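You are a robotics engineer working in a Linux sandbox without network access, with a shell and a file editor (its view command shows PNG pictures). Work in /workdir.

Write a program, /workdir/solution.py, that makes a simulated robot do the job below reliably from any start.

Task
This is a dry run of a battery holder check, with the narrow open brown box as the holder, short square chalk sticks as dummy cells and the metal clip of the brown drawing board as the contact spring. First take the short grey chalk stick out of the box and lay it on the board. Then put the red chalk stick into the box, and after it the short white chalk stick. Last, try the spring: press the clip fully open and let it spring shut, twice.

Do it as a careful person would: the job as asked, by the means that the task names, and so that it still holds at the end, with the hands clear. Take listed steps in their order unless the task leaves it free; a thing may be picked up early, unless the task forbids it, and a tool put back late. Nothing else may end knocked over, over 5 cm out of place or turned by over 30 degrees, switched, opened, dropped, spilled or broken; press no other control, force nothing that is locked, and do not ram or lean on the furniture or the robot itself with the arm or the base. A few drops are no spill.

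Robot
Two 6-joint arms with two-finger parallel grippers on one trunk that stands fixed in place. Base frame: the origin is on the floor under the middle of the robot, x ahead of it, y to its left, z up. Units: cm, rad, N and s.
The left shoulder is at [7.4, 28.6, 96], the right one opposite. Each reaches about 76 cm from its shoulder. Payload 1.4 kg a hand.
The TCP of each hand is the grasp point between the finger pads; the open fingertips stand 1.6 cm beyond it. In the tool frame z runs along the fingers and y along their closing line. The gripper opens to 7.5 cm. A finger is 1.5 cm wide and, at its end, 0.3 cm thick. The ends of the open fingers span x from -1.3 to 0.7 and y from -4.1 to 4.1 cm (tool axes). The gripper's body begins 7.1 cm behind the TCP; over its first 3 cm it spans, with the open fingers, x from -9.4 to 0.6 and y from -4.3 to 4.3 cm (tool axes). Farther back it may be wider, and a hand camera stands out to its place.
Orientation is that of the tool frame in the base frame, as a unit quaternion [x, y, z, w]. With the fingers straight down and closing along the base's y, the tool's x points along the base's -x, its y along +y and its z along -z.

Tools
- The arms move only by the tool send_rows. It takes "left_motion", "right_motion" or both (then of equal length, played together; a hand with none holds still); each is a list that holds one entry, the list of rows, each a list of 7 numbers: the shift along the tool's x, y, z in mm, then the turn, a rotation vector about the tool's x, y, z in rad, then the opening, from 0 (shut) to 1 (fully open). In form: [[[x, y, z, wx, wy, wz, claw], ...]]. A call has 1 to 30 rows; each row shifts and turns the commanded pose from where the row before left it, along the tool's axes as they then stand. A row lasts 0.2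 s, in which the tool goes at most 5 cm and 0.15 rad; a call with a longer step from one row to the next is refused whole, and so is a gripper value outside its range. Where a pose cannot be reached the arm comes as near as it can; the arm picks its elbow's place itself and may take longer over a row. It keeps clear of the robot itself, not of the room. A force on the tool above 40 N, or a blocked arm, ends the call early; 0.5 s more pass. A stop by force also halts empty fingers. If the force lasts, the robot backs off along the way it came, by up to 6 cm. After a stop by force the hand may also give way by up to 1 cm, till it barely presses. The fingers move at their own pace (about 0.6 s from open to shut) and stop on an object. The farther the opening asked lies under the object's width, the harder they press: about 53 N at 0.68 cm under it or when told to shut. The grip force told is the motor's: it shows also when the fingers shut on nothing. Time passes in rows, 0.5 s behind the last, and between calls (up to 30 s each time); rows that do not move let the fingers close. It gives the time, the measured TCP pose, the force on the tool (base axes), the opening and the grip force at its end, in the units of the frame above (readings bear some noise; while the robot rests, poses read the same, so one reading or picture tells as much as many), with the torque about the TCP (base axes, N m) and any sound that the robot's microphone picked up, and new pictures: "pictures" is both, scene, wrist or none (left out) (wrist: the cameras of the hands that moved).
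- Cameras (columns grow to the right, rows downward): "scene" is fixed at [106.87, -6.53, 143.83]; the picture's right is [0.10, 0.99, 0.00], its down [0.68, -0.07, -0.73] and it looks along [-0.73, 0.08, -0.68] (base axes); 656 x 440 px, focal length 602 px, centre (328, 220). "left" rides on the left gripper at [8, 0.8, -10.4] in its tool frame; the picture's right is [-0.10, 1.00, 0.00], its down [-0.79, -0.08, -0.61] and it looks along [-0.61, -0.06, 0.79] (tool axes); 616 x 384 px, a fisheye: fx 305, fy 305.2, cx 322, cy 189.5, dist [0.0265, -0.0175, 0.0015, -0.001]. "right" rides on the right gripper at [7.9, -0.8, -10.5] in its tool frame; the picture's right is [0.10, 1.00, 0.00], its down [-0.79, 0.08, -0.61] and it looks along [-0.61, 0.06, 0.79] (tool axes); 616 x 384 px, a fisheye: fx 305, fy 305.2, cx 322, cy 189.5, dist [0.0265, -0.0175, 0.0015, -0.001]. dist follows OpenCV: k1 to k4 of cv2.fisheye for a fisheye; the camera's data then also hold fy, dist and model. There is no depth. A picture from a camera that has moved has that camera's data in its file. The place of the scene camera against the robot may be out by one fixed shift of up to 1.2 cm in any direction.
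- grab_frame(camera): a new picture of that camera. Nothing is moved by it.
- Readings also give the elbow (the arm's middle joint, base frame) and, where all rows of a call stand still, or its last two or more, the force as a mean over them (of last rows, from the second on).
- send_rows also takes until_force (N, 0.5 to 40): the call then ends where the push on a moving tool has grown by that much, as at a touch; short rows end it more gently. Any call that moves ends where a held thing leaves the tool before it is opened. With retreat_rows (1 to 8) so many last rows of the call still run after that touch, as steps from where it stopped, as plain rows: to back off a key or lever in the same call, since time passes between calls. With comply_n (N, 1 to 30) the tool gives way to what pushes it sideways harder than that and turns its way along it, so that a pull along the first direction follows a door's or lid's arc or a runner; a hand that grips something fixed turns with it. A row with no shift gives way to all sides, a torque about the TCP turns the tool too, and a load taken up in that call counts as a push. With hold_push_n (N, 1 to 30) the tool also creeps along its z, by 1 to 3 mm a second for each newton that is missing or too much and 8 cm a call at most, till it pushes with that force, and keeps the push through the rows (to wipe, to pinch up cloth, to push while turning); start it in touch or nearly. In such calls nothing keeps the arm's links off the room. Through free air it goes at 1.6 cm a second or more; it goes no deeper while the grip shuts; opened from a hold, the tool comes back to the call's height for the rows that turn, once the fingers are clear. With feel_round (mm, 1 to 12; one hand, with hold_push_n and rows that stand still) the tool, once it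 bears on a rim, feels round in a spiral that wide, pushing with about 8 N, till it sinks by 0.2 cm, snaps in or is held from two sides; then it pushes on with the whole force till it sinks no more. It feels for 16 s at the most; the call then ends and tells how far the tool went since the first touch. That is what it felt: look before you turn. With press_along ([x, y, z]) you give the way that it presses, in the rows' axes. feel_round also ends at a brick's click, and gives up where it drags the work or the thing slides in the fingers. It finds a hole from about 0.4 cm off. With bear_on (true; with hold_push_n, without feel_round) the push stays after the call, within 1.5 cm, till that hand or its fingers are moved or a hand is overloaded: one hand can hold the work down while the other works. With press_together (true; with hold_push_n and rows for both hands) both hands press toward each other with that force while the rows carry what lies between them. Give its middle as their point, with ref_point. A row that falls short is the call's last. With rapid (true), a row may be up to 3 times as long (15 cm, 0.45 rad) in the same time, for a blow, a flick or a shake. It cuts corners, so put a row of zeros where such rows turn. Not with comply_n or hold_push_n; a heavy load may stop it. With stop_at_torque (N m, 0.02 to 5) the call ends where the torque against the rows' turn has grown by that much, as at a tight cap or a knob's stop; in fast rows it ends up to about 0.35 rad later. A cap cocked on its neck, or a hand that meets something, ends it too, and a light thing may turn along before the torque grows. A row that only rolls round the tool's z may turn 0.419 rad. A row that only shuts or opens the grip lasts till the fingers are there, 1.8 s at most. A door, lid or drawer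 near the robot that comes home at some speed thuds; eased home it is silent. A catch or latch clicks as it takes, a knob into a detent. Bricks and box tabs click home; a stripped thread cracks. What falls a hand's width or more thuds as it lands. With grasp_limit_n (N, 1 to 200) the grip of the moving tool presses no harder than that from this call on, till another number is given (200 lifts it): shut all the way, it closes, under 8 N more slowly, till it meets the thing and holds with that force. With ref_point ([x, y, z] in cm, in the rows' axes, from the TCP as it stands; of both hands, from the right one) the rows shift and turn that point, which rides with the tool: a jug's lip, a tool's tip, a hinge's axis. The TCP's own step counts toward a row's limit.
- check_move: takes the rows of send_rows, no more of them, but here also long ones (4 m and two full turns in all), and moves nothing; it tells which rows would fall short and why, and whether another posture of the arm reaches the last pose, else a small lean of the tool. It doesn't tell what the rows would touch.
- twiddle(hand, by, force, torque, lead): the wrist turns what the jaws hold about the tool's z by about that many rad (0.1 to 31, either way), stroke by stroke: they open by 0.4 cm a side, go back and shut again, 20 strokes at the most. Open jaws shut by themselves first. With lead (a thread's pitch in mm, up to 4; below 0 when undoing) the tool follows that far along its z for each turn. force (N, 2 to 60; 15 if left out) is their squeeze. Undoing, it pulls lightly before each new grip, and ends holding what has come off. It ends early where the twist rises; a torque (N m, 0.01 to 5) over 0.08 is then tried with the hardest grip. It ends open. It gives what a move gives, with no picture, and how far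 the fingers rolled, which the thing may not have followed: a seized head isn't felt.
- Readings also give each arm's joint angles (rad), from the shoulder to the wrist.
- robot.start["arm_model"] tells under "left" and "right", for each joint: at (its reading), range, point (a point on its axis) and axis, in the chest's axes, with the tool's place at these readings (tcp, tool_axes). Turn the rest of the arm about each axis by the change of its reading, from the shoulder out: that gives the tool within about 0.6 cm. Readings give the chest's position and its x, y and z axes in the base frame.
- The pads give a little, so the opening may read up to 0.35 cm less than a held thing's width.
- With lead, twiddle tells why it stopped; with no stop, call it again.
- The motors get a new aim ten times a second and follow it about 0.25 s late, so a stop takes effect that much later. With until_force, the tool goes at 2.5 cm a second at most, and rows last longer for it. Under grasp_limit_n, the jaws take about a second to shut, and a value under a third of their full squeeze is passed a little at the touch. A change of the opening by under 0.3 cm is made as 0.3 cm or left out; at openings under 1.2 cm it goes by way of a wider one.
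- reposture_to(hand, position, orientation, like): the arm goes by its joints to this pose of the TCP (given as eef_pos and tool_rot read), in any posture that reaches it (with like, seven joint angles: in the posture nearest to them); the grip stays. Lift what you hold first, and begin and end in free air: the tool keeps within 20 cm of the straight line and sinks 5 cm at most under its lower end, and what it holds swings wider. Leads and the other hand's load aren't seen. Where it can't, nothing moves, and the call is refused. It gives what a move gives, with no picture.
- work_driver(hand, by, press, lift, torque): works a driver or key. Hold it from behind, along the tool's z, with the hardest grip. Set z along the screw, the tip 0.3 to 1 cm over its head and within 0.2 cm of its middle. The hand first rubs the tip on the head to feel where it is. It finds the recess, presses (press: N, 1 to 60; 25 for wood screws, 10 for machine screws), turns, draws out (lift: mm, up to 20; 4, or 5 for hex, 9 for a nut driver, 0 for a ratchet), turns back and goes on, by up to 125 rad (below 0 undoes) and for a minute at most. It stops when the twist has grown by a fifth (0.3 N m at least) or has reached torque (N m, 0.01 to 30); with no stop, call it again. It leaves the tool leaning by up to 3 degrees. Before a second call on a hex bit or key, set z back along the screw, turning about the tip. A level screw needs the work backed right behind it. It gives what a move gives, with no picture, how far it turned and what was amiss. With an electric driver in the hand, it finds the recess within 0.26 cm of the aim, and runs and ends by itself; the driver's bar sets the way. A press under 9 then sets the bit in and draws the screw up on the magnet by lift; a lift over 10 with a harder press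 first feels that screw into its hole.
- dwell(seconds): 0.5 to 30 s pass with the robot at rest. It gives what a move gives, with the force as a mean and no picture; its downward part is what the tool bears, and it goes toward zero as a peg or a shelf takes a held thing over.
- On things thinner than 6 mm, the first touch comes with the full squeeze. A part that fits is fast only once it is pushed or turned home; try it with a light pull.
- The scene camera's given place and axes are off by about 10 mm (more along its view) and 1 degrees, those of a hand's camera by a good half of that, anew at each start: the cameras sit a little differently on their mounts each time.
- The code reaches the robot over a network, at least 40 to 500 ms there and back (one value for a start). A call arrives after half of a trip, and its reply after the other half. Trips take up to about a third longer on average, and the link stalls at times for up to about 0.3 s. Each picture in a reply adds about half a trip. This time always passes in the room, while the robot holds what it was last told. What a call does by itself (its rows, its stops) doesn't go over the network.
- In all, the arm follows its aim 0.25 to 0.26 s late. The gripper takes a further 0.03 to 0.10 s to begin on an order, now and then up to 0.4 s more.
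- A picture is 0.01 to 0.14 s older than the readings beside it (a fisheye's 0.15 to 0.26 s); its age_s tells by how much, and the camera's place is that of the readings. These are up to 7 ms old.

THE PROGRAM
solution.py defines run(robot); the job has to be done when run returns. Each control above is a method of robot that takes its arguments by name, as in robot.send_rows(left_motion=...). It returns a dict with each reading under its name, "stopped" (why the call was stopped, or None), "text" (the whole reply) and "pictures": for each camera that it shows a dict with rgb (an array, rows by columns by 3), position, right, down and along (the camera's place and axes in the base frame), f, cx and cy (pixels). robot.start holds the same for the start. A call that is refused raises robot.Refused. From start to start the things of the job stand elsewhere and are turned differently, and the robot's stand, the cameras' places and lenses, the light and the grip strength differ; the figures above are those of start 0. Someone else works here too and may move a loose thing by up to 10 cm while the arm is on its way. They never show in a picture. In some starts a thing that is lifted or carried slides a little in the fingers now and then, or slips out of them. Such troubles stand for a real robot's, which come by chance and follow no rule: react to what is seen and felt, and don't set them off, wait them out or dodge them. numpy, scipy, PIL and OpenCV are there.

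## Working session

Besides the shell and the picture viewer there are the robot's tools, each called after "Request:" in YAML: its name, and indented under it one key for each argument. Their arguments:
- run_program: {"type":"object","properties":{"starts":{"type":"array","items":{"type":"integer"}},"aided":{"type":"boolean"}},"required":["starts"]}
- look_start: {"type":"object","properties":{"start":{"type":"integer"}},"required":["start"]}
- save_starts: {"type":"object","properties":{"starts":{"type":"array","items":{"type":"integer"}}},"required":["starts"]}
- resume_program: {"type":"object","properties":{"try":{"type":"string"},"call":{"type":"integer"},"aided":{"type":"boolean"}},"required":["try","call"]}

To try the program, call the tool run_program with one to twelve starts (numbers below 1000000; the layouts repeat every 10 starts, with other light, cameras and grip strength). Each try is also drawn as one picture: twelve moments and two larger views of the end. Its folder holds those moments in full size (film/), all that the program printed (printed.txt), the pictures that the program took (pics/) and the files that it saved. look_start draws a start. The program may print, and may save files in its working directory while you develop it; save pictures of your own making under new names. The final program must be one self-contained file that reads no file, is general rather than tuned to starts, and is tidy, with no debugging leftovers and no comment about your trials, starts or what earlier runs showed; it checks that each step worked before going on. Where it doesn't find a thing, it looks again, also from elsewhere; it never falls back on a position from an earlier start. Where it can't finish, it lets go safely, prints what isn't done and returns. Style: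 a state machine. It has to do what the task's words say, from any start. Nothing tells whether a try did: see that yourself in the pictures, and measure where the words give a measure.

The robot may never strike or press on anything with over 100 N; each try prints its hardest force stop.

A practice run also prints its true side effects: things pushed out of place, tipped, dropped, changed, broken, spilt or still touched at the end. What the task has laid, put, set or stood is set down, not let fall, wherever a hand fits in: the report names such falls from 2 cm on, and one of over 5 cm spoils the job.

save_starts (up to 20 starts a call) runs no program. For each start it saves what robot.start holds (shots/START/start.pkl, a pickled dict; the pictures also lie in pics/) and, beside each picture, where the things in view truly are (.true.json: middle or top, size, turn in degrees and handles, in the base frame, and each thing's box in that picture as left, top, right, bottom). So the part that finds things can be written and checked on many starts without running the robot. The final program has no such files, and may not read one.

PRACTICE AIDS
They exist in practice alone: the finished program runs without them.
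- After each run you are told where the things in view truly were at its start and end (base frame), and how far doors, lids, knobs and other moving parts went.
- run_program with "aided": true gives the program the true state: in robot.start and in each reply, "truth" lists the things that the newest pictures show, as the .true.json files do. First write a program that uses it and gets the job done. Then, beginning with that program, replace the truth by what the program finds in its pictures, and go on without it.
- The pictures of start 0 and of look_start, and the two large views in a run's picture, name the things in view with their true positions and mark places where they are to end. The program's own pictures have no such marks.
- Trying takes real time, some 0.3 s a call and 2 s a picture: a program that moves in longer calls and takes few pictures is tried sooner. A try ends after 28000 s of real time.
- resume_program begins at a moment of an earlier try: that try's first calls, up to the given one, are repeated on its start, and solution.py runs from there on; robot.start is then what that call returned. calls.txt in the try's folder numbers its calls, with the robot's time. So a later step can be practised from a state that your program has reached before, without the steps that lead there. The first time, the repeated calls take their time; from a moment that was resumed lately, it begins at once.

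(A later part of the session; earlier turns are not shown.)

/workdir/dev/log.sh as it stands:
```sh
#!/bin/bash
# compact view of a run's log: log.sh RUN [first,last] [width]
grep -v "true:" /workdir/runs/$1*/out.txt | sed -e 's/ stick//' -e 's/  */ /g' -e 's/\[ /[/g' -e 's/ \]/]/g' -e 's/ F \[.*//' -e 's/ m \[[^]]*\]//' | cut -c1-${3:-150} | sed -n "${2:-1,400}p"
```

```bash
cd /workdir && for s in 5 6 7 9; do echo == $s; dev/log.sh 035_start$s 1,400 135 | grep -v "hold " | grep -m1 -B6 -A2 '!!'; done; dev/log.sh 035_start5 1,400 135 | grep -B5 -A6 'out of the';  dev/log.sh 035_start6 1,400 135 | grep -B5 'board is not'
```

```text
== 5
carry white t131 tip [38.91 -13.32 3.21] w 0.65 2.5 hpr [-33.17 0. 0.]
 look#19 t137 [58.13 -10.49 3.09] err [-0.11 -0.05 -0.12] tz 75.79 | boar 47.9 15.0 y-90 s0.99 v0.19 | box 57.4 -14.1 y82 s0.87 v0.49 |
 look#20 t141 [56.51 -17.7 2.83] err [0.13 -0.08 -0.38] tz 75.78 | boar 47.9 15.0 y-90 s0.99 v0.19 | box 58.0 -14.1 y90 s0.99 v0.58 | g
 look#21 t145 [58.33 -10.73 3.07] err [0.14 -0.23 -0.15] tz 75.76 | boar 47.9 15.0 y-90 s0.99 v0.19 | box 57.4 -14.0 y83 s0.90 v0.50 | 
 look#22 t149 [56.23 -17.63 2.84] err [-0.19 -0.01 -0.36] tz 75.76 | boar 47.9 15.0 y-90 s0.99 v0.19 | box 58.0 -14.2 y90 s0.95 v0.58 |
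 look#23 t154 [58.31 -10.75 3.22] err [0.11 -0.15 0.01] tz 75.74 | boar 47.9 15.0 y-90 s0.99 v0.19 | box 57.4 -14.0 y83 s0.90 v0.50 | g
 !! Setback('the hand does not come to rest over the box')
recover white t154 tip [58.31 -10.75 3.22] w 0.65 2.2 hpr [-89.72 0. 10.31]
 look#24 t156 [58.27 -10.74 3.01] err [-0.04 0.01 -0.22] tz 75.73 | boar 47.9 15.0 y-90 s0.99 v0.19 | box 57.4 -14.0 y83 s0.91 v0.50 | 
== 6
carry grey t39 tip [52.94 -13.98 2.81] w 0.62 3.3 hpr [-0.21 17.19 0.]
 look#6 t45 [39.2 13.31 3.07] err [-0.1 -0.17 -0.1] tz 76.08 | boar 39.1 19.6 y93 s0.78 v0.77 | box 53.0 -14.0 y90 s0.97 v0.90 | grey 5
 look#7 t47 [37.72 13.66 2.72] err [-0.33 -0.07 -0.47] tz 76.10 | boar 39.1 19.6 y93 s0.78 v0.77 | box 53.0 -14.0 y90 s0.97 v0.90 | gre
 look#8 t50 [39.4 13.8 3.34] err [-0.11 0.04 0.19] tz 76.14 | boar 39.1 19.6 y93 s0.78 v0.77 | box 53.0 -14.0 y90 s0.97 v0.90 | grey 37
 look#9 t52 [37.96 13.49 2.61] err [-0.18 -0.35 -0.55] tz 76.18 | boar 39.1 19.6 y93 s0.78 v0.77 | box 53.0 -14.0 y90 s0.97 v0.90 | gre
 look#10 t54 [39.39 13.94 3.28] err [-0.14 0.17 0.11] tz 76.21 | boar 39.1 19.6 y93 s0.78 v0.77 | box 53.0 -14.0 y90 s0.97 v0.90 | grey
 !! Setback('the hand does not come to rest over the board')
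recover grey t54 tip [39.39 13.94 3.28] w 0.62 3.3 hpr [52.55 17.19 0.]
 look#11 t56 [39.35 13.94 3.23] err [-0.03 0. -0.02] tz 76.24 | boar 39.1 19.6 y93 s0.78 v0.77 | box 53.0 -14.0 y90 s0.97 v0.90 | grey 
== 7
carry white t124 tip [38.59 -16.42 3.15] w 0.65 2.5 hpr [31.27 0. 0.]
 look#16 t131 [58.84 -10.4 3.1] err [-0.14 -0.04 -0.13] tz 75.90 | boar 48.4 14.8 y-90 s0.92 v0.34 | box 58.1 -14.3 y86 s0.88 v0.42 | g
 look#17 t135 [57.37 -17.96 3.07] err [0.06 0.11 -0.12] tz 75.91 | boar 48.4 14.8 y-90 s0.92 v0.34 | box 58.5 -14.3 y90 s0.98 v0.53 | g
 look#18 t140 [59.12 -10.93 3.12] err [0.16 -0.32 -0.1] tz 75.88 | boar 48.4 14.8 y-90 s0.92 v0.34 | box 58.1 -14.3 y85 s0.93 v0.46 | g
 look#19 t144 [57.33 -17.85 3.02] err [0.03 0.28 -0.18] tz 75.89 | boar 48.4 14.8 y-90 s0.92 v0.34 | box 58.5 -14.3 y90 s1.00 v0.54 | g
 look#20 t148 [59.24 -11. 3.34] err [0.26 -0.35 0.12] tz 75.87 | boar 48.4 14.8 y-90 s0.92 v0.34 | box 58.1 -14.3 y84 s0.94 v0.49 | gre
 !! Setback('the hand does not come to rest over the box')
recover white t148 tip [59.24 -11. 3.34] w 0.65 3.4 hpr [-89.9 0. 13.75]
 look#21 t151 [59.24 -10.96 3.35] err [0. 0.05 -0.01] tz 75.85 | boar 48.4 14.8 y-90 s0.92 v0.34 | box 58.1 -14.3 y85 s0.94 v0.49 | gre
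== 9
carry white t120 tip [41.8 -12.79 3.37] w 0.64 0.9 hpr [53.6 0. 0.]
 look#16 t127 [58.2 -10.12 3.13] err [0.15 -0.03 -0.07] tz 76.02 | boar 44.9 16.2 y103 s0.74 v0.50 | box 57.3 -13.9 y84 s0.82 v0.51 | g
 look#17 t131 [56.03 -17.96 3.14] err [-0.11 -0.14 -0.06] tz 76.02 | boar 44.9 16.2 y103 s0.74 v0.50 | box 57.8 -13.9 y90 s0.73 v0.67 |
 look#18 t136 [58.17 -10.15 3.1] err [0.1 -0.05 -0.11] tz 76.00 | boar 44.9 16.2 y103 s0.74 v0.50 | box 57.3 -13.9 y84 s0.84 v0.48 | gr
 look#19 t140 [56.09 -17.37 3.] err [-0.04 0.12 -0.2] tz 76.00 | boar 44.9 16.2 y103 s0.74 v0.50 | box 57.8 -13.9 y90 s0.78 v0.66 | gre
 look#20 t144 [58.37 -10.24 3.16] err [0.3 -0.15 -0.05] tz 75.99 | boar 44.9 16.2 y103 s0.74 v0.50 | box 57.3 -13.9 y84 s0.86 v0.48 | g
 !! Setback('the hand does not come to rest over the box')
recover white t144 tip [58.37 -10.24 3.16] w 0.64 1.1 hpr [-89.94 0. 6.88]
 look#21 t146 [58.4 -10.21 3.16] err [0.03 0.03 -0.05] tz 75.97 | boar 44.9 16.2 y103 s0.74 v0.50 | box 57.4 -13.9 y86 s0.84 v0.47 | gr
 look#30 t180 [56.28 -17.56 3.04] err [-0. 0.06 -0.16] tz 75.70 | boar 47.9 15.0 y-90 s0.99 v0.19 | box 58.0 -14.1 y90 s0.97 v0.57 | gr
 hold whit 56.4 -17.5 y-97 s0.98 v0.35 [0.11 0.08 0.] -0.19 1.8
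carry white t180 tip [56.28 -17.56 3.04] w 0.65 1.8 hpr [-97.74 0. 3.44]
 look#31 t184 [58.11 -10.56 3.17] err [-0.11 -0.14 -0.04] tz 75.69 | boar 47.9 15.0 y-90 s0.99 v0.19 | box 57.4 -14.0 y82 s0.89 v0.50 |
 hold whit 58.1 -10.4 y-90 s0.99 v0.35 [-0.08 0.04 0.] -0.08 2.5
 !! Setback("a pose is out of the right arm's reach")
recover white t184 tip [58.11 -10.56 3.17] w 0.65 2.5 hpr [-89.89 0. 10.31]
choose_step white t194 tip [58.17 -10.76 6.84] w 1.22 0.0 hpr [-89.89 0. 10.31]
find_stick white t194 tip [58.17 -10.76 6.84] w 1.22 0.0 hpr [-89.89 0. 10.31]
 look#32 t200 [55.48 -11.81 6.69] err [0.05 -0.21 -0.3] tz 75.70 | boar 48.1 15.1 y-90 s0.92 v0.36 | box 58.0 -14.1 y90 s0.99 v0.99 | g
choose_step white t200 tip [55.48 -11.81 6.69] w 7.51 0.1 hpr [20.43 0. 0.]
review white t200 tip [55.48 -11.81 6.69] w 7.51 0.1 hpr [20.43 0. 0.]
 look#27 t157 [29.4 38.56 14.82] err [-0.09 -0.02 -0.18] tz 76.22 | boar 38.7 20.2 y94 s0.80 v0.77 | box 52.8 -13.5 y90 s1.00 v1.00 | g
 look#28 t161 [33.87 38.31 10.49] err [-0.36 -0.29 -0.51] tz 76.22 | boar 38.7 20.2 y94 s0.80 v0.77 | box 52.8 -13.5 y90 s1.00 v1.00 | 
 look#29 t167 [38.59 36.86 7.91] err [-0.16 -0.19 -0.08] tz 76.23 | boar 37.7 19.1 y92 s0.99 v0.26 | box 52.8 -13.5 y90 s1.00 v1.00 | g
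 look#30 t171 [31.26 42.29 12.05] err [0.05 0.05 0.06] tz 76.24 | boar 37.6 19.2 y93 s0.94 v0.29 | box 52.8 -13.5 y90 s1.00 v1.00 | gre
 look#31 t176 [36.58 36.48 5.31] err [-0.23 0.08 0.04] tz 76.22 | boar 37.6 19.2 y93 s0.94 v0.29 | box 52.8 -13.5 y90 s1.00 v1.00 | gre
 !! Setback('the board is not where it was')
```

```bash
cd /workdir; wc -l src/*.py dev/*; cat src/a_geometry.py src/b_views.py
```

```text
   145 src/a_geometry.py
   301 src/b_views.py
   177 src/c_things.py
   227 src/d_arm.py
   186 src/e_bench.py
   319 src/f_job.py
   115 dev/ba.py
    37 dev/base.py
     3 dev/brief.sh
     2 dev/build.sh
    30 dev/cam.py
    37 dev/debug.py
    31 dev/e1.py
    33 dev/e2.py
    77 dev/gt.py
    37 dev/kin.py
     3 dev/log.sh
    27 dev/replay.py
     9 dev/sheet.py
     6 dev/steps.py
    20 dev/t1.py
    15 dev/t10.py
    17 dev/t11.py
    17 dev/t12.py
    23 dev/t13.py
    16 dev/t14.py
    37 dev/t15.py
     9 dev/t2.py
    20 dev/t3.py
     9 dev/t4.py
    22 dev/t5.py
    13 dev/t6.py
    17 dev/t7.py
    17 dev/t8.py
    21 dev/t9.py
    26 dev/x3.py
    24 dev/x4.py
    52 dev/x5.py
     2 dev/x6.py
    16 dev/x7.py
    37 dev/xbase.py
  2232 total
"""Dry run of a battery holder check with three chalk sticks, a box and a drawing board's clip.

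The arms' readings are some degrees off, so every wrist picture is matched to the grain of the
table, which calibrates the arms and cameras as the job goes on. Things are found by colour and
outline, and the fingers are steered to them by sight. Lengths are in cm, angles in rad.
"""
import itertools
from contextlib import suppress
from dataclasses import dataclass, replace
from functools import cached_property

import cv2
import numpy as np
from scipy.spatial.transform import Rotation

UP = np.array([0.0, 0.0, 1.0])
FINGERS_DOWN = np.diag([-1.0, 1.0, -1.0])
TABLE_GUESS = 76.0
ROW_TIME = 0.2

# The hand, in its tool frame.
FULL_OPENING = 7.5
TIP = np.array([0.1, 0.0, 1.6])
FINGER_APEX = np.array([0.6, 0.15, 1.6])
FINGER_FRONT = 0.65
FINGER_SECTIONS = [(1.6, -0.4, 0.3), (0.65, -1.45, 0.45), (-0.9, -2.6, 0.75), (-2.6, -3.5, 1.45),
                   (-5.2, -5.1, 2.55), (-6.2, -9.4, 2.55)]  # z, rear x, thickness

# The way of working.
SURE, LIKELY = 0.6, 0.35  # scores of a thing's match with a picture
WORK_MIDDLE, WORK_HALF_SIZE, FARTHEST = np.array([48.0, 0.0, 0.0]), 36.0, 68.0
LOW_HOVER, OVER_CLIP, HIGH_HOVER = 3.2, 4.4, 7.0  # heights of the fingertips over the table
LOOKING_RADII = (25.0, 56.0)  # how near to its shoulder and how far from it a hand goes for a look
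LOOSE_OPENING = 1.25
PINCH_OPENINGS = np.linspace(0.64, 0.612, 16)  # any narrower, and the gripper may use its full force
PINCH_FORCE, HOLD_FORCE = 1.7, 0.7
TOUCH_FORCE = 4.5
PRESS_FORCES = np.arange(8.0, 37.0, 3.0)
CALIBRATION_VIEWS = [((-5, 2, 0), 15, 0.0), ((0, -2, 0), 11, -0.9), ((3, 2, 0), 8, 0.7),
                     ((-3, 8, 0), 12, 0.3), ((0, 12, 0), 9, -0.4), ((-6, 4, 0), 17, -0.3)]  # shift, height, turn


# ---------------------------------------------------------------------------------- geometry

def turn(vector):
    """Rotation matrix of a rotation vector."""
    return cv2.Rodrigues(np.asarray(vector, float))[0]


def turn_vector(matrix):
    return cv2.Rodrigues(np.ascontiguousarray(matrix, float))[0].ravel()


def unit(angle):
    return np.array([np.cos(angle), np.sin(angle), 0.0])


def wrap(angle, period=2 * np.pi):
    return (angle + period / 2) % period - period / 2


def ramp(value, low, high):
    return np.clip((value - low) / (high - low), 0.0, 1.0)


def skew(vectors):
    return np.cross(np.eye(3), vectors[..., None, :])


def attitude(heading, pitch=0.0, roll=0.0):
    """Tool axes that close across `heading`, pitched along that line and rolled about it."""
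    return turn(heading * UP) @ turn([roll, 0, 0]) @ turn([0, -pitch, 0]) @ FINGERS_DOWN


def cuboid(length, width, height):
    return np.array(list(itertools.product((-length / 2, length / 2), (-width / 2, width / 2), (0.0, height))))


def finger_sections(opening):
    """Corners of the fingers' cross-sections in the tool frame: [finger, section, corner, xyz]."""
    return np.array([[[(x, side * (opening / 2 + y), z) for x in (rear, FINGER_FRONT) for y in (0, thickness)]
                      for z, rear, thickness in FINGER_SECTIONS] for side in (-1, 1)])


class Kinematics:
    """One arm's joint model, in the base frame."""

    MIN_ELBOW = 0.6
    JOINT_MARGIN = 0.05

    def __init__(self, start, side):
        model = start["arm_model"][side]
        chest, origin = np.array(start["chest axes"], float).T, np.array(start["chest position"], float)
        self.joints = [i for i, axis in enumerate(model["axis"]) if np.any(axis)]
        self.rest = np.array(model["at"])[self.joints]
        self.low, self.high = (np.array(model["range"])[self.joints] + [self.JOINT_MARGIN, -self.JOINT_MARGIN]).T
        self.low[2] = self.MIN_ELBOW
        self.points = np.array(model["point"])[self.joints] @ chest.T + origin
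        self.axes = np.array(model["axis"])[self.joints] @ chest.T
        self.axes /= np.linalg.norm(self.axes, axis=1, keepdims=True)
        self.tcp = chest @ model["tcp"] + origin
        self.tool = nearest_rotation(chest @ np.array(model["tool_axes"]).T)

    def chain(self, q):
        """TCP, tool axes, and each joint's axis and point."""
        rotation, shift, axes, points = np.eye(3), np.zeros(3), [], []
        for axis, point, angle in zip(self.axes, self.points, q - self.rest):
            axes.append(rotation @ axis)
            points.append(rotation @ point + shift)
            rotation = rotation @ turn(axis * angle)
            shift = points[-1] - rotation @ point
        return rotation @ self.tcp + shift, rotation @ self.tool, np.array(axes), np.array(points)

    def forward(self, q):
        return self.chain(q)[:2]

    def inverse(self, tcp, tool, q, offsets):
        """Joint readings that bring the tool to a pose, given the readings' offsets; None if out of reach."""
        last = np.inf
        for _ in range(40):
            at, rotation, axes, points = self.chain(q + offsets)
            error = np.r_[tcp - at, 20 * turn_vector(tool @ rotation.T)]
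            size = np.linalg.norm(error)
            if size < 0.01:
                return q
            if abs(last - size) < 0.01 * size:
                break
            last = size
            jacobian = np.vstack([np.cross(axes, at - points).T, 20 * axes.T])
            step = np.linalg.solve(jacobian.T @ jacobian + 0.05 * np.eye(6), jacobian.T @ error)
            q = np.clip(q + step * min(1.0, 0.6 / np.abs(step).max()), self.low, self.high)
        return None

    def bearing(self, point):
        return np.arctan2(point[1] - self.points[0, 1], point[0] - self.points[0, 0])

    def radius(self, point):
        return np.linalg.norm((point - self.points[0])[:2])


def nearest_rotation(matrix):
    u, _, vt = np.linalg.svd(matrix)
    return u @ vt


# ---------------------------------------------------------------------------------- pictures

class View:
    """A picture with its camera model and the best estimate of where it was taken from."""

    FISHEYE_RIM = 1.04

    def __init__(self, picture, side=None, q=None, opening=None):
        self.rgb, self.side, self.q, self.opening = picture["rgb"], side, q, opening
        self.focal = np.array([picture["f"], picture.get("fy", picture["f"])])
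        self.centre = np.array([picture["cx"], picture["cy"]]) - 0.5
        self.distortion = picture["dist"] if picture.get("model") == "fisheye" else None
        self.told_place = np.array(picture["position"], float)
        self.told_axes = nearest_rotation(np.array([picture["right"], picture["down"], picture["along"]]).T)
        self.place, self.axes = self.told_place, self.told_axes
        self.tcp = self.tool = None
        self.own = np.zeros(6)  # shift and turn of this picture that the arm's model does not explain
        self.shown = np.ones(self.rgb.shape[:2], np.float32)

    def project(self, points):
        local = (points - self.place) @ self.axes
        if self.distortion is None:
            scale = 1 / np.maximum(local[..., 2], 1e-3)
        else:
            off_axis = np.maximum(np.hypot(local[..., 0], local[..., 1]), 1e-9)
            angle = np.arctan2(off_axis, local[..., 2])
            bent = angle * np.polyval([*self.distortion[::-1], 1.0], np.minimum(angle, self.FISHEYE_RIM) ** 2)
            scale = bent / off_axis
        return self.centre + self.focal * local[..., :2] * scale[..., None]

    def sample(self, points, *images):
        """Values of the images at a 2-d array of points; zero outside the picture."""
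        pixels = self.project(points).astype(np.float32)
        return [cv2.remap(image, pixels, None, cv2.INTER_LINEAR) for image in images]

    def mask_hand(self):
        """Marks what the fingers, the hand's body and the fisheye's dark rim cover."""
        self.shown[:] = 0
        cv2.circle(self.shown, np.int32(self.centre), int(self.FISHEYE_RIM * self.focal[0]), 1, -1)
        parts = [finger[i:i + 2].reshape(-1, 3) for finger in finger_sections(self.opening) for i in range(5)]
        parts += [cuboid(10.0, 1.0, 3.5) + [-4.3, y, -9.3] for y in np.arange(-5.0, 5.5)]
        for part in parts:
            hull = cv2.convexHull(np.int32(np.round(self.project(self.tcp + part @ self.tool.T))))
            cv2.fillConvexPoly(self.shown, hull, 0)
            cv2.polylines(self.shown, [hull], True, 0, 5)

    @cached_property
    def colours(self):
        """How well each pixel fits each kind of surface, from 0 to 1."""
        r, g, b = cv2.split(cv2.GaussianBlur(self.rgb.astype(np.float32), (0, 0), 0.7) + 6)
        redness, yellowness = np.log(r / g), np.log(g / b)
        sure = (yellowness > 0.9) & (redness < 0.5) & (r > 70)
        table_r, table_gb = (np.median(r[sure]), np.median((g - b)[sure])) if sure.sum() > 500 else (190.0, 110.0)
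        red = ramp(redness, 0.5, 0.68) * (1 - ramp(g / table_r, 0.42, 0.55))
        plain = 1 - ramp(redness + yellowness, 0.22, 0.4)
        glare = np.maximum(ramp(r / table_r, 0.95, 1.1), ramp((g - b) / table_gb, 0.45, 0.65))
        wood, light = (1 - red) * (1 - plain), b / table_r
        return {"table": wood * np.maximum(ramp(yellowness, 0.6, 0.9), glare),
                "brown": wood * (1 - ramp(yellowness, 0.45, 1.15)) * (1 - glare),
                "red": red,
                "metal": plain,
                "white": plain * ramp(light, 0.5, 0.7),
                "grey": plain * ramp(light, 0.15, 0.25) * (1 - ramp(light, 0.85, 1.0))}

    def grain(self, grid):
        """The table's fine pattern on a grid of points, and where it can be trusted."""
        green, table, shown = self.sample(grid, self.rgb[..., 1].astype(np.float32), self.colours["table"], self.shown)
        cm_per_pixel = ((grid - self.place) ** 2).sum(-1) / (self.place[2] - grid[..., 2]) / self.focal[0]
        good = cv2.erode(np.float32((table > 0.5) & (shown > 0.99) & (cm_per_pixel < 0.32)), np.ones((5, 5)))
        level = np.log(green + 10) * good
        fine, coarse = (cv2.GaussianBlur(level, (0, 0), s) / (cv2.GaussianBlur(good, (0, 0), s) + 1e-6)
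                        for s in (1.2, 6))
        return np.clip(fine - coarse, -0.1, 0.1) * good, good


def peak_offset(scores):
    """Sub-pixel offset of a correlation's peak from its middle, and its sharpness; None if there is no clear one."""
    i, j = np.unravel_index(scores.argmax(), scores.shape)
    if scores[i, j] < 0.55 or min(i, j) == 0 or max(i, j) == len(scores) - 1:
        return None
    near = scores[i - 1:i + 2, j - 1:j + 2].astype(float)
    slope = np.array([near[2, 1] - near[0, 1], near[1, 2] - near[1, 0]]) / 2
    twist = (near[2, 2] + near[0, 0] - near[2, 0] - near[0, 2]) / 4
    bend = -np.array([[np.diff(near[:, 1], 2)[0], twist], [twist, np.diff(near[1], 2)[0]]])
    if np.linalg.eigvalsh(bend)[0] < 1e-4:
        return None
    offset = np.array([i, j]) - len(scores) // 2 + np.clip(np.linalg.solve(bend, slope), -1, 1)
    return offset, np.linalg.cholesky(bend / (1.05 - near[1, 1])).T


def match_grain(first, second, table_z, reach):
    """Patches of table seen in both views: their rays in each camera's frame, and their weights."""
    cell, half = 0.1, 20
    grid = flat_grid(first.place + 10 * first.axes[:, 2], 24, cell, table_z)
    (one, one_good), (two, two_good) = first.grain(grid), second.grain(grid)
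    wide = half + int(reach / cell)
    found = []
    for i, j in itertools.product(range(wide, len(grid) - wide, half), repeat=2):
        patch = np.s_[i - half:i + half, j - half:j + half]
        if min(one_good[patch].mean(), two_good[patch].mean()) > 0.8:
            around = two[i - wide:i + wide, j - wide:j + wide]
            peak = peak_offset(cv2.matchTemplate(around, one[patch], cv2.TM_CCOEFF_NORMED))
            if peak:
                found.append((grid[i, j], grid[i, j] + cell * np.r_[peak[0], 0], peak[1] * 3 / cell))
    if len(found) < 8:
        return None
    here, there, weights = map(np.array, zip(*found))
    return (here - first.place) @ first.axes, (there - second.place) @ second.axes, weights


def flat_grid(centre, half_size, cell, z):
    steps = np.arange(-half_size, half_size, cell)
    return np.stack(np.meshgrid(centre[0] + steps, centre[1] + steps, [z], indexing="ij"), -1)[:, :, 0]


def fingertip_pixels(views):
    """The two open fingers' apexes, from pictures in which only the background changes; None if unclear."""
    view = views[-1]
    brightest = np.max([cv2.GaussianBlur(v.rgb[..., 0].astype(np.float32), (0, 0), 0.6) for v in views], axis=0)
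    expected, apexes = view.project(view.tcp + apex_points(view.opening) @ view.tool.T), []
    for x, y in np.int32(expected):
        window = brightest[y - 50:y + 50, x - 50:x + 50]
        finger, background = np.percentile(window, 3), np.median(window[:25])
        _, labels, stats, _ = cv2.connectedComponentsWithStats(np.uint8(window < 0.6 * finger + 0.4 * background))
        if background < 1.5 * finger + 15 or len(stats) < 2:
            return None
        rows, columns = np.nonzero(labels == 1 + stats[1:, cv2.CC_STAT_AREA].argmax())
        top = rows.min()
        column = columns[rows < top + 3].mean()
        pointed = np.sum(rows == top + 3) < 12 and 7 < np.sum(rows == top + 12) < 20
        if top == 0 or abs(column - 50) > 36 or not pointed:
            return None
        apexes.append([x - 50 + column, y - 50 + top - 0.5])
    span, expected_span = complex(*np.diff(apexes, axis=0)[0]), complex(*np.diff(expected, axis=0)[0])
    size, tilt = abs(span / expected_span), np.angle(span / expected_span)
    return np.array(apexes) if abs(size - 1) < 0.15 and abs(tilt) < 0.05 else None


def apex_points(opening):
    return (FINGER_APEX + [0, opening / 2, 0]) * [[1, -1, 1], [1, 1, 1]]


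class Survey:
    """Bundle adjustment of both arms' offsets, the cameras' places and the table's height."""

    ARM_SPREAD = [0.02, 0.03, 0.04, 0.06, 0.06, 0.05] + [0.7] * 3 + [0.012] * 3 + [2.0] * 3
    WRIST_SPREAD = [0.1] * 3 + [0.004] * 3
    SCENE_SPREAD = [1.5] * 3 + [0.025] * 3
    SLOTS = {"left": 1, "right": 16}
    SHARED = 31

    def __init__(self, kinematics):
        self.kinematics, self.scene = kinematics, None
        self.views, self.matches, self.fingertips = [], {}, {}
        self.shared = np.zeros(self.SHARED)  # the table's height, then each arm's fifteen numbers
        self.scene_height = None

    @property
    def table_z(self):
        return TABLE_GUESS + self.shared[0]

    def arm(self, side):
        """Joint offsets, the shift and turn of the camera on its mount, and the shift of the whole arm."""
        return np.split(self.shared[self.SLOTS[side]:self.SLOTS[side] + 15], [6, 9, 12])

    def begin(self, scene):
        self.scene, self.views = scene, [scene]

    def knows(self, side):
        """Whether the fingertips were seen and three of the hand's pictures are tied to others."""
        return side in self.fingertips and len({view for view, _ in self.matches if view.side == side}) >= 3

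    def take_scale(self):
        """Fixes the scene camera's height over the table by how large it sees the board."""
        for guess in candidates(self.scene, BOARD, WORK_MIDDLE, WORK_HALF_SIZE + BOARD.length / 2, self.table_z, 1):
            board = fit(self.scene, fit(self.scene, guess, 1.5), 1.5, free_scale=True)
            if board.score > SURE:
                self.scene_height = (self.scene.place[2] - self.table_z) / board.scale
                self.adjust()

    def scene_view(self, picture):
        view = View(picture)
        view.place, view.axes = self.scene.place, self.scene.axes
        return view

    def add(self, view):
        """Ties a wrist picture to the scene picture and to its neighbours."""
        apart = [(np.linalg.norm(other.place - view.place), i) for i, other in enumerate(self.views) if other.side]
        partners = [self.scene] + [self.views[i] for distance, i in sorted(apart) if 2 < distance < 25][:2]
        known = sum(other.side == view.side for other, _ in self.matches)
        self.views.append(view)
        for reach in (7.0, 1.5, 0.5) if known < 4 else (2.0, 0.5):
            for other in partners:
                self.matches.pop((view, other), None)
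                match = match_grain(view, other, self.table_z, reach)
                if match:
                    self.matches[view, other] = match
            misfits = self.adjust()
        for other in partners:
            if misfits.get((view, other), 0) > 1.5:
                del self.matches[view, other]
                self.adjust()
        self.find_fingertips(view.side)
        if known < 12:
            self.take_scale()
        view.mask_hand()

    def find_fingertips(self, side):
        """Fixes the camera's place on the hand by where it sees the fingertips."""
        views = [view for view in self.views if view.side == side and view.opening > FULL_OPENING - 0.1]
        if views[-1:] == self.views[-1:] and (len(views) < 6 or side not in self.fingertips):
            pixels = fingertip_pixels(views)
            if pixels is not None:
                self.fingertips[side] = views[-1], pixels
                self.adjust()

    def pose(self, view):
        """Updates a view's pose. Returns the derivative of its shift and turn by the shared numbers."""
        derivative = np.zeros((6, self.SHARED))
        place, axes = view.told_place, view.told_axes
        if view.side:
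            offsets, shift, twist, arm_shift = self.arm(view.side)
            read_tcp, read_tool = self.kinematics[view.side].forward(view.q)
            tcp, tool, joint_axes, joint_points = self.kinematics[view.side].chain(view.q + offsets)
            place = tcp + tool @ (read_tool.T @ (place - read_tcp) + shift)
            axes = tool @ turn(twist) @ read_tool.T @ axes
            slot = self.SLOTS[view.side]
            derivative[:, slot:slot + 6] = np.vstack([np.cross(joint_axes, place - joint_points).T, joint_axes.T])
            derivative[:, slot + 6:slot + 12] = np.kron(np.eye(2), tool)
            derivative[:3, slot + 12:slot + 15] = np.eye(3)
            place, tcp = place + arm_shift, tcp + arm_shift
            view.tcp, view.tool = place + view.own[:3] + turn(view.own[3:]) @ (tcp - place), turn(view.own[3:]) @ tool
        view.place, view.axes = place + view.own[:3], turn(view.own[3:]) @ axes
        return derivative

    def adjust(self):
        """Robust Gauss-Newton steps over all that was seen. Returns each pair of views' typical misfit."""
        spread = np.concatenate([[2.0], self.ARM_SPREAD * 2]
                                + [self.WRIST_SPREAD if view.side else self.SCENE_SPREAD for view in self.views])
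        columns = {view: self.SHARED + 6 * i + np.arange(6) for i, view in enumerate(self.views)}
        misfits = {}
        for tolerance in (12, 5, 2, 1.2, 1.2):
            derivatives = {view: self.pose(view) for view in self.views}
            terms = list(self.anchors())
            for pair, (*rays, weights) in self.matches.items():
                gap, jacobian = self.table_gap(pair, rays, derivatives)
                gap = np.einsum("nij,nj->ni", weights, gap)
                size = np.linalg.norm(gap, axis=1)
                misfits[pair], trust = np.median(size), 1 / np.hypot(1, size / tolerance)
                jacobian = (weights @ jacobian * trust[:, None, None]).reshape(2 * len(gap), -1)
                terms.append((np.r_[:self.SHARED, columns[pair[0]], columns[pair[1]]],
                              (gap * trust[:, None]).ravel(), jacobian))
            values = np.concatenate([self.shared] + [view.own for view in self.views])
            normal, gradient = np.diag(spread ** -2), values / spread ** 2
            for used, residual, jacobian in terms:
                normal[np.ix_(used, used)] += jacobian.T @ jacobian
                gradient[used] += jacobian.T @ residual
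            values = values - np.linalg.solve(normal, gradient)
            self.shared = values[:self.SHARED]
            for view in self.views:
                view.own = values[columns[view]]
        for view in self.views:
            self.pose(view)
        return misfits

    def table_gap(self, pair, rays, derivatives):
        """How far apart matched rays meet the table, with the derivative by the shared and both views' numbers."""
        gap, shared, own = 0, 0, []
        for view, local, sign in zip(pair, rays, (1, -1)):
            ray = local @ view.axes.T
            slope, drop = ray / ray[:, 2:], self.table_z - view.place[2]
            gap = gap + sign * (view.place + slope * drop)[:, :2]
            by_shift = sign * (np.eye(3) - slope[:, :, None] * UP)[:, :2]
            own.append(np.concatenate([by_shift, -by_shift @ skew(slope * drop)], axis=2))
            shared = shared + own[-1] @ derivatives[view]
            shared[:, :, 0] += sign * slope[:, :2]
        return gap, np.concatenate([shared] + own, axis=2)

    def anchors(self):
        """The board's size, the hands' read places and the fingertips' pixels, as (columns, residual, derivative)."""
        for view in self.views[1:]:
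            spread, kinematics = 1.5, self.kinematics[view.side]
            offsets, *_, arm_shift = self.arm(view.side)
            tcp, _, axes, points = kinematics.chain(view.q + offsets)
            residual = tcp + arm_shift - kinematics.forward(view.q)[0]
            jacobian = np.c_[np.cross(axes, tcp - points).T, np.eye(3)]
            yield self.SLOTS[view.side] + np.r_[:6, 12:15], residual / spread, jacobian / spread
        if self.scene_height:
            spread = 0.3
            residual = self.scene.place[2] - self.table_z - self.scene_height
            yield [0, self.SHARED + 2], np.array([residual]) / spread, np.array([[-1.0, 1.0]]) / spread
        for side, (view, pixels) in self.fingertips.items():
            spread, step = 0.7, 1e-3
            tips = view.tcp + apex_points(view.opening) @ view.tool.T
            seen = view.project(tips)
            motions = [np.tile(axis, (2, 1)) for axis in view.tool.T]
            motions += [np.cross(axis, tips - view.place) for axis in view.tool.T]
            jacobian = np.array([(view.project(tips - step * motion) - seen).ravel() / step for motion in motions]).T
            yield self.SLOTS[side] + np.arange(6, 12), (seen - pixels).ravel() / spread, jacobian / spread
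```

```bash
cd /workdir; cat src/c_things.py
```

```text
# ------------------------------------------------------------------------------------ things

@dataclass(frozen=True)
class Kind:
    name: str
    colour: str
    length: float
    width: float
    height: float


STICK_SIDE = 0.63
GREY = Kind("grey stick", "grey", 4.7, STICK_SIDE, STICK_SIDE)
RED = Kind("red stick", "red", 6.5, STICK_SIDE, STICK_SIDE)
WHITE = Kind("white stick", "white", 5.6, STICK_SIDE, STICK_SIDE)
STICKS = (GREY, RED, WHITE)
BOX = Kind("box", "brown", 15.0, 5.0, 1.8)
BOARD = Kind("board", "brown", 35.0, 25.0, 0.4)
BOX_WALL = 0.15
HOMES = {GREY: BOARD, RED: BOX, WHITE: BOX}

# The clip, in the board's frame.
CLIP_PARTS = [(14.5, 0.0, 5.0, 9.0, 1.9), (16.7, 0.0, 1.8, 5.8, 3.3)]  # x, y, length, width, height: jaw and tail
CLIP_TOUCH = (17.25, 0.0, 3.25)
CLIP_STROKE = (0.62, 1.25)  # how far the tail's edge goes outward and down
JAW_WIDTH, JAW_SHUT = 9.0, 1.3


@dataclass(frozen=True, eq=False)
class Thing:
    """A block that lies flat, with the middle of its underside at `foot` and its length along `yaw`."""

    kind: Kind
    foot: np.ndarray
    yaw: float
    score: float = 0.0
    seen: float = 0.0
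    scale: float = 1.0
    shaded: bool = False  # whether only its top shows its colour

    def world(self, local):
        return self.foot + np.asarray(local) @ turn(self.yaw * UP).T

    def local(self, points):
        return (points - self.foot) @ turn(self.yaw * UP)

    def at_height(self, z):
        return replace(self, foot=np.r_[self.foot[:2], z])

    def corners(self):
        return self.world(self.scale * cuboid(self.kind.length, self.kind.width, self.kind.height))

    def inset(self, points):
        """How far inside the footprint the points lie; negative outside."""
        return ([self.kind.length / 2, self.kind.width / 2] - np.abs(self.local(points)[..., :2])).min(-1)

    def gap(self, points):
        """Distance from the block of the nearest of the points; negative if one is inside or under it."""
        local = self.local(points)
        beyond = np.c_[np.abs(local[:, :2]) - [self.kind.length / 2, self.kind.width / 2],
                       local[:, 2] - self.kind.height]
        return (np.linalg.norm(np.maximum(beyond, 0), axis=1) + np.minimum(beyond.max(1), 0)).min()

    def part(self, x, y, length, width, height):
        return Thing(Kind("part", "", length, width, height), self.world([x, y, 0]), self.yaw)


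def outline(view, thing):
    """Points around a thing's coloured outline as the view sees it, all at one height, with outward normals."""
    corners = thing.corners()[1::2] if thing.shaded else thing.corners()
    level = (corners[:, 2].min() + corners[:, 2].max()) / 2
    flat = view.place + (corners - view.place) * ((view.place[2] - level) / (view.place[2] - corners[:, 2:]))
    hull = flat[cv2.convexHull(np.float32(flat[:, :2]), returnPoints=False).ravel()]
    edges = np.roll(hull, -1, axis=0) - hull
    lengths = np.linalg.norm(edges, axis=1)
    points, normals = [], []
    for start, edge, length in zip(hull, edges, lengths):
        if length > 0.015 * lengths.sum():
            count = max(5, int(120 * length / lengths.sum()))
            points.append(start + np.linspace(0.12, 0.88, count)[:, None] * edge)
            normals.append(np.tile(np.cross(edge, UP) / length, (count, 1)))
    return np.vstack(points), np.vstack(normals)


def hidden(view, thing, points, box):
    """Which points of a thing's outline the clip or a wall of the box may hide from the view."""
    if thing.kind is BOARD:
        return np.abs(thing.local(points)[:, 1]) < JAW_WIDTH / 2 + 1
    if box is None:
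        return np.zeros(len(points), bool)
    rim_z = box.foot[2] + BOX.height
    at_rim = points + (view.place - points) * ((rim_z - points[:, 2:]) / (view.place[2] - points[:, 2:]))
    return np.where(box.inset(points) > -0.3, box.inset(at_rim) < 0.35, box.inset(at_rim) > -0.2)


def fit(view, thing, reach, box=None, free_scale=False):
    """Moves a thing till its outline lies on the edges of its colour, and scores the match."""
    colour = view.colours[thing.kind.colour]
    band = 0.25 if thing.kind.width < 1 else 0.4
    cell = band / 6
    for span in np.maximum(reach * np.array([1, 1, 0.5, 0.3, 0.2]), 0.3):
        points, normals = outline(view, thing)
        steps = cell * np.arange(-round(span / cell) - 6, round(span / cell) + 7)
        value, shown = view.sample(points[:, None] + steps[:, None] * normals[:, None], colour, view.shown)
        drop = cv2.filter2D(value, -1, np.float32([[1, 2, 3, 4, 5, 6, 0, -6, -5, -4, -3, -2, -1]]) / 21)
        drop = (drop * (cv2.erode(shown, np.ones((1, 13))) > 0.99) * (1 - 0.25 * (steps / span) ** 2))[:, 6:-6]
        offset = steps[6:-6][drop.argmax(1)]
        used = (drop.max(1) > 0.22) & ~hidden(view, thing, points, box)
        arms = points - thing.foot
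        rows = np.c_[normals[:, :2], np.cross(arms, normals)[:, 2], (arms * normals).sum(1) * free_scale][used]
        change = np.zeros(4)
        for tolerance in span * np.array([2, 0.6, 0.3, 0.2]):
            weighted = rows.T / (1 + ((offset[used] - rows @ change) / tolerance) ** 2)
            change = np.linalg.solve(weighted @ rows + np.diag([0.3, 0.3, 1, 1]), weighted @ offset[used])
        thing = replace(thing, foot=thing.foot + [*change[:2], 0], yaw=thing.yaw + change[2],
                        scale=thing.scale * (1 + change[3]))
    return scored(view, thing, box)


def scored(view, thing, box=None):
    """The thing with how much of its outline the view shows, and how well its four sides match there."""
    points, normals = outline(view, thing)
    steps = np.array([-0.3, 0.4]) if thing.kind.width < 1 else np.array([-0.6, 0.6])
    value, shown = view.sample(points[:, None] + steps[:, None] * normals[:, None],
                               view.colours[thing.kind.colour], view.shown)
    known = (shown.min(1) > 0.99) & ~hidden(view, thing, points, box)
    sides = np.round((np.arctan2(normals[:, 1], normals[:, 0]) - thing.yaw) / (np.pi / 2)) % 4
    contrast = value[:, 0] - value[:, 1]
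    matches = [contrast[side].mean() for side in known & (sides == np.arange(4)[:, None]) if side.sum() > 2] or [0.0]
    return replace(thing, score=0.6 * np.mean(matches) + 0.4 * min(matches), seen=known.mean())


def candidates(view, kind, middle, half_size, table_z, count=4):
    """The places in a square of the table that look most like the kind of thing."""
    cell, ring = (0.2, 0.6) if kind.width < 1 else (kind.length / 35, kind.length / 10)
    grid = flat_grid(middle, half_size, cell, table_z + kind.height / 2)
    value, shown = view.sample(grid, view.colours[kind.colour], view.shown)
    signed = (2 * value - 1) * shown
    size = int((np.hypot(kind.length, kind.width) / 2 + 2 * ring) / cell)
    stencil = np.stack(np.meshgrid(*[cell * np.arange(-size, size + 1)] * 2, [0], indexing="ij"), -1)[:, :, 0]
    yaws, scores = np.linspace(0, np.pi, 30, endpoint=False), []
    for yaw in yaws:
        inset = Thing(kind, np.zeros(3), yaw).inset(stencil)
        inside, around = inset >= 0, (inset < -ring / 2) & (inset > -1.5 * ring)
        kernel = np.float32(inside / inside.sum() - around / around.sum())
        scores.append(cv2.filter2D(signed, -1, kernel, borderType=cv2.BORDER_CONSTANT))
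    best, best_yaw = np.max(scores, axis=0), yaws[np.argmax(scores, axis=0)]
    for _ in range(count):
        at = np.unravel_index(best.argmax(), best.shape)
        if best[at] > 0.6:
            yield Thing(kind, np.r_[grid[at][:2], table_z], best_yaw[at])
        best[np.linalg.norm(grid - grid[at], axis=-1) < kind.length / 2] = 0


def board_grid(board, along, across, height):
    return board.world(np.stack(np.meshgrid(along, across, [height], indexing="ij"), -1)[:, :, 0])


def facing_clip(view, board):
    """The board, turned so that its yaw points to the end that shows more metal."""
    def metal(turned):
        return view.sample(board_grid(turned, np.arange(12.5, 16, 0.5), np.arange(-3, 3.5), 1.0),
                           view.colours["metal"])[0].mean()

    return max((board, replace(board, yaw=wrap(board.yaw + np.pi))), key=metal)


def jaw_height(view, board):
    """How high the clip's jaw stands over the table, from how wide it looks to a camera above it."""
    cell = 0.04
    grid = board_grid(board, np.arange(10.0, 16.0, 0.1), np.arange(-8.0, 8.0, cell), JAW_SHUT)
    metal, = view.sample(grid, view.colours["metal"] * view.shown)
    width = max(np.sort((metal > 0.5).sum(1))[-3:].mean() * cell, cell)
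    camera = view.place[2] - board.foot[2]
    return camera - (camera - JAW_SHUT) * JAW_WIDTH / width
```

```bash
cd /workdir; cat src/d_arm.py
```

```text
# -------------------------------------------------------------------------------------- arms

class Setback(Exception):
    """A step did not work and has to be tried again."""


@dataclass(frozen=True, eq=False)
class Stance:
    """Where the point between the fingertips is to be, and how the hand is to stand there."""

    tip: np.ndarray
    heading: float
    pitch: float = 0.0
    roll: float = 0.0

    @property
    def tool(self):
        return attitude(self.heading, self.pitch, self.roll)

    def moved(self, shift):
        return replace(self, tip=self.tip + shift)

    def at_height(self, z):
        return self.moved((z - self.tip[2]) * UP)

    def fingers(self, opening):
        """Points all over the fingers' lower ends."""
        sections = finger_sections(opening)[:, :4]
        rings = np.concatenate(np.linspace(sections[:, :-1], sections[:, 1:], 6), axis=1)
        points = np.linspace(rings[:, :, :2], rings[:, :, 2:], 6).reshape(-1, 3)
        return self.tip + (points - TIP) @ self.tool.T

    def resting_on(self, z, opening):
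        return self.moved((z - self.fingers(opening)[:, 2].min()) * UP)


class Arm:
    """One arm, steered by the true pose of its fingertips, with its joints' friction made up for."""

    FRICTION = np.radians([0.17, 0.8, 0.4, 0.25, 0.2, 0.3])  # how far each joint trails its aim
    STIFFNESS = np.array([8000, 8000, 8000, 1000, 1000, 1000])  # N cm for each rad
    WRIST_SWING = 1.95
    LEANS = sorted(itertools.product(np.arange(0, 0.75, 0.06), np.arange(0, 0.55, 0.06)),
                   key=lambda lean: np.hypot(lean[0], 1.6 * lean[1]))

    def __init__(self, robot, side, survey):
        self.robot, self.side, self.survey = robot, side, survey
        self.kinematics = survey.kinematics[side]
        self.outside = 1 if side == "left" else -1
        self.read(robot.start)
        self.aim, self.aim_known, self.claw = self.q, False, FULL_OPENING
        self.own_shift = np.zeros(3)  # what the last picture added to the arm's model
        self.stance = Stance(self.tip, 0.0)

    def read(self, reply):
        self.reply = reply
        self.q = np.array(reply[f"{self.side}_joint angles"])[self.kinematics.joints]
        self.opening, self.squeeze = reply[f"{self.side}_gripper_width"], reply[f"{self.side}_grasp_force"]

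    @property
    def offsets(self):
        return self.survey.arm(self.side)[0]

    @property
    def shift(self):
        return self.survey.arm(self.side)[3] + self.own_shift

    @property
    def tip(self):
        return self.pose(self.q)[0]

    def pose(self, q):
        tcp, tool = self.kinematics.forward(q + self.offsets)
        return tcp + tool @ TIP + self.shift, tool

    def solve(self, stance):
        seed, bearing = self.q.copy(), self.kinematics.bearing(stance.tip)
        seed[[0, 5]] = self.kinematics.axes[0, 2] * np.array([bearing, wrap(bearing - stance.heading)])
        return self.kinematics.inverse(stance.tip - self.shift - stance.tool @ TIP, stance.tool, seed, self.offsets)

    def reaching(self, stance, headroom=0.0, keep_pitch=False):
        """The stance with the least further lean that brings it, and the way up from it, into reach; or None."""
        outward = wrap(self.kinematics.bearing(stance.tip) - stance.heading)
        if abs(outward) > self.WRIST_SWING:
            return None
        for pitch, roll in self.LEANS:
            if not (keep_pitch and pitch) and stance.pitch + pitch < 0.8:
                leaned = replace(stance, pitch=stance.pitch + pitch, roll=stance.roll + np.copysign(roll, outward))
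                if all(self.solve(leaned.moved(rise * UP)) is not None for rise in {headroom, 0.0}):
                    return leaned
        return None

    def joints_for(self, stance):
        leaned = self.reaching(stance)
        if leaned is None:
            raise Setback(f"a pose is out of the {self.side} arm's reach")
        return self.solve(leaned)

    def path(self, first, last, speed):
        """Joint angles, row by row, that take the fingertips along a straight line."""
        (start, start_tool), (end, end_tool) = self.pose(first), self.pose(last)
        angle = max(np.linalg.norm(turn_vector(end_tool @ start_tool.T)), np.abs(last - first).max() / 1.2)
        count = int(np.ceil(max(np.linalg.norm(end - start) / (speed * ROW_TIME), angle / 0.11, 1)))
        for share in np.arange(1, count + 1) / count:
            q = first + share * (last - first)
            for _ in range(4):
                tcp, tool, axes, points = self.kinematics.chain(q + self.offsets)
                tip = tcp + tool @ TIP
                error = start + share * (end - start) - tip - self.shift
                q = q + np.linalg.pinv(np.cross(axes, tip - points).T) @ error
                q = np.clip(q, self.kinematics.low, self.kinematics.high)
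            yield q

    def eased(self, aims):
        """The aims, with more put between those that lie too far apart for one row."""
        for first, last in zip([self.aim] + aims, aims):
            (start, start_tool), (end, end_tool) = self.kinematics.forward(first), self.kinematics.forward(last)
            size = max(np.linalg.norm(end - start) / 4.0, np.linalg.norm(turn_vector(end_tool @ start_tool.T)) / 0.135)
            yield from np.linspace(first, last, int(size) + 2)[1:]

    def send(self, aims, **options):
        """Plays joint aims as rows. Raises Setback if the arm is stopped."""
        aims = list(self.eased(aims))
        while aims:
            rows, poses = [], [self.kinematics.forward(aim) for aim in [self.aim] + aims[:30]]
            for (start, start_tool), (end, end_tool) in zip(poses, poses[1:]):
                step = np.r_[10 * (end - start) @ start_tool, turn_vector(start_tool.T @ end_tool)]
                rows.append([*step.tolist(), self.claw / FULL_OPENING])
            self.read(self.robot.send_rows(**{f"{self.side}_motion": [rows]}, **options))
            self.aim, aims = aims[:30][-1], aims[30:]
            if self.reply["stopped"] or "out of reach" in self.reply["text"]:
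                self.aim_known = False
            if self.reply["stopped"]:
                self.aim, self.stance = self.q, replace(self.stance, tip=self.tip)
                raise Setback(self.reply["stopped"])

    def go(self, *stances, speed=12.0, opening=None):
        """Moves through the stances on straight lines and comes to rest."""
        self.claw = self.claw if opening is None else opening
        q, lead, aims = self.q, np.clip(self.aim - self.q, -self.FRICTION, self.FRICTION), []
        for goal in [self.joints_for(stance) for stance in stances]:
            for step in self.path(q, goal, speed):
                lead = np.clip(lead + 5 * (step - q), -self.FRICTION, self.FRICTION)
                q = step
                aims.append(q + lead)
        self.stance = stances[-1]
        self.send(aims + aims[-1:])

    def travel(self, stance, level, **options):
        """Goes from free air to a stance, crossing no lower than the given height."""
        if not self.aim_known:
            self.settle_aim()
        way = []
        if np.linalg.norm((stance.tip - self.tip)[:2]) > 2 or abs(stance.heading - self.stance.heading) > 0.3:
            ends = (replace(self.stance, tip=self.tip), stance)
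            way = [end.at_height(level) for end in ends if end.tip[2] < level - 0.3]
        self.go(*way, stance, **options)

    def bear(self, stance, force):
        """Aims at a stance, and beyond it by as much as makes the fingertips push straight down with the force."""
        q = self.joints_for(stance)
        tcp, tool, axes, points = self.kinematics.chain(q + self.offsets)
        torques = np.cross(axes, tcp + tool @ TIP - points) @ (-force * UP)
        self.send(list(np.linspace(self.aim, q + torques / self.STIFFNESS, 4)[1:]))

    def touch_down(self, stance):
        """Lowers the fingertips till they bear lightly on what is under them. Returns how far above the stance."""
        self.go(stance.moved(0.8 * UP), stance.moved(-0.2 * UP), speed=4.0)
        for _ in range(3):
            z = min(self.tip[2], stance.tip[2])
            self.bear(stance.at_height(z), TOUCH_FORCE)
            if self.tip[2] > z - 0.45:
                break
        return self.tip[2] - stance.tip[2]

    def let_up(self):
        self.send([self.q])

    def set_opening(self, opening):
        self.claw = opening
        self.send([self.aim])

    def pinch(self):
        """Closes just to a stick's width, again and again till the fingers bear on it: chalk takes little more."""
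        for opening in PINCH_OPENINGS:
            self.set_opening(LOOSE_OPENING)
            self.set_opening(opening)
            if self.squeeze > PINCH_FORCE or self.opening < STICK_SIDE - 0.04:
                return

    def rise(self, z, **options):
        """Goes straight up to a height, and makes up for it if the arm hangs short of it."""
        here = replace(self.stance, tip=self.tip)
        self.go(here.at_height(max(z, here.tip[2])), **options)
        if self.tip[2] < z - 0.4:
            self.send([self.aim + self.joints_for(self.stance) - self.q] * 2)

    def settle_aim(self):
        """Makes the commanded pose known again by an absolute move to where the hand is."""
        tcp, tool = self.kinematics.forward(self.q)
        self.aim, like = self.q, np.zeros(7)
        like[self.kinematics.joints] = self.q
        self.read(self.robot.reposture_to(hand=self.side, position=tcp.tolist(), like=like.tolist(),
                                          orientation=Rotation.from_matrix(tool).as_quat().tolist()))
        self.aim_known = True

    def park(self):
        rest = Stance(self.kinematics.points[0] + [19, 10 * self.outside, 5], 0.0)
        if np.linalg.norm(self.tip - rest.tip) > 3:
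            self.travel(rest, self.survey.table_z + 10, speed=15.0, opening=FULL_OPENING)

    def picture(self):
        """A picture from the resting hand, placed by the arm's model."""
        self.send([self.aim], pictures="wrist")
        view = View(self.reply["pictures"][self.side], self.side, self.q, self.opening)
        self.survey.pose(view)
        view.mask_hand()
        return view

    def surveyed_picture(self):
        """A picture whose place is refined by the table's grain, and the hand's with it."""
        view = self.picture()
        self.survey.add(view)
        self.own_shift = self.own_shift + view.tcp + view.tool @ TIP - self.tip
        return view
```

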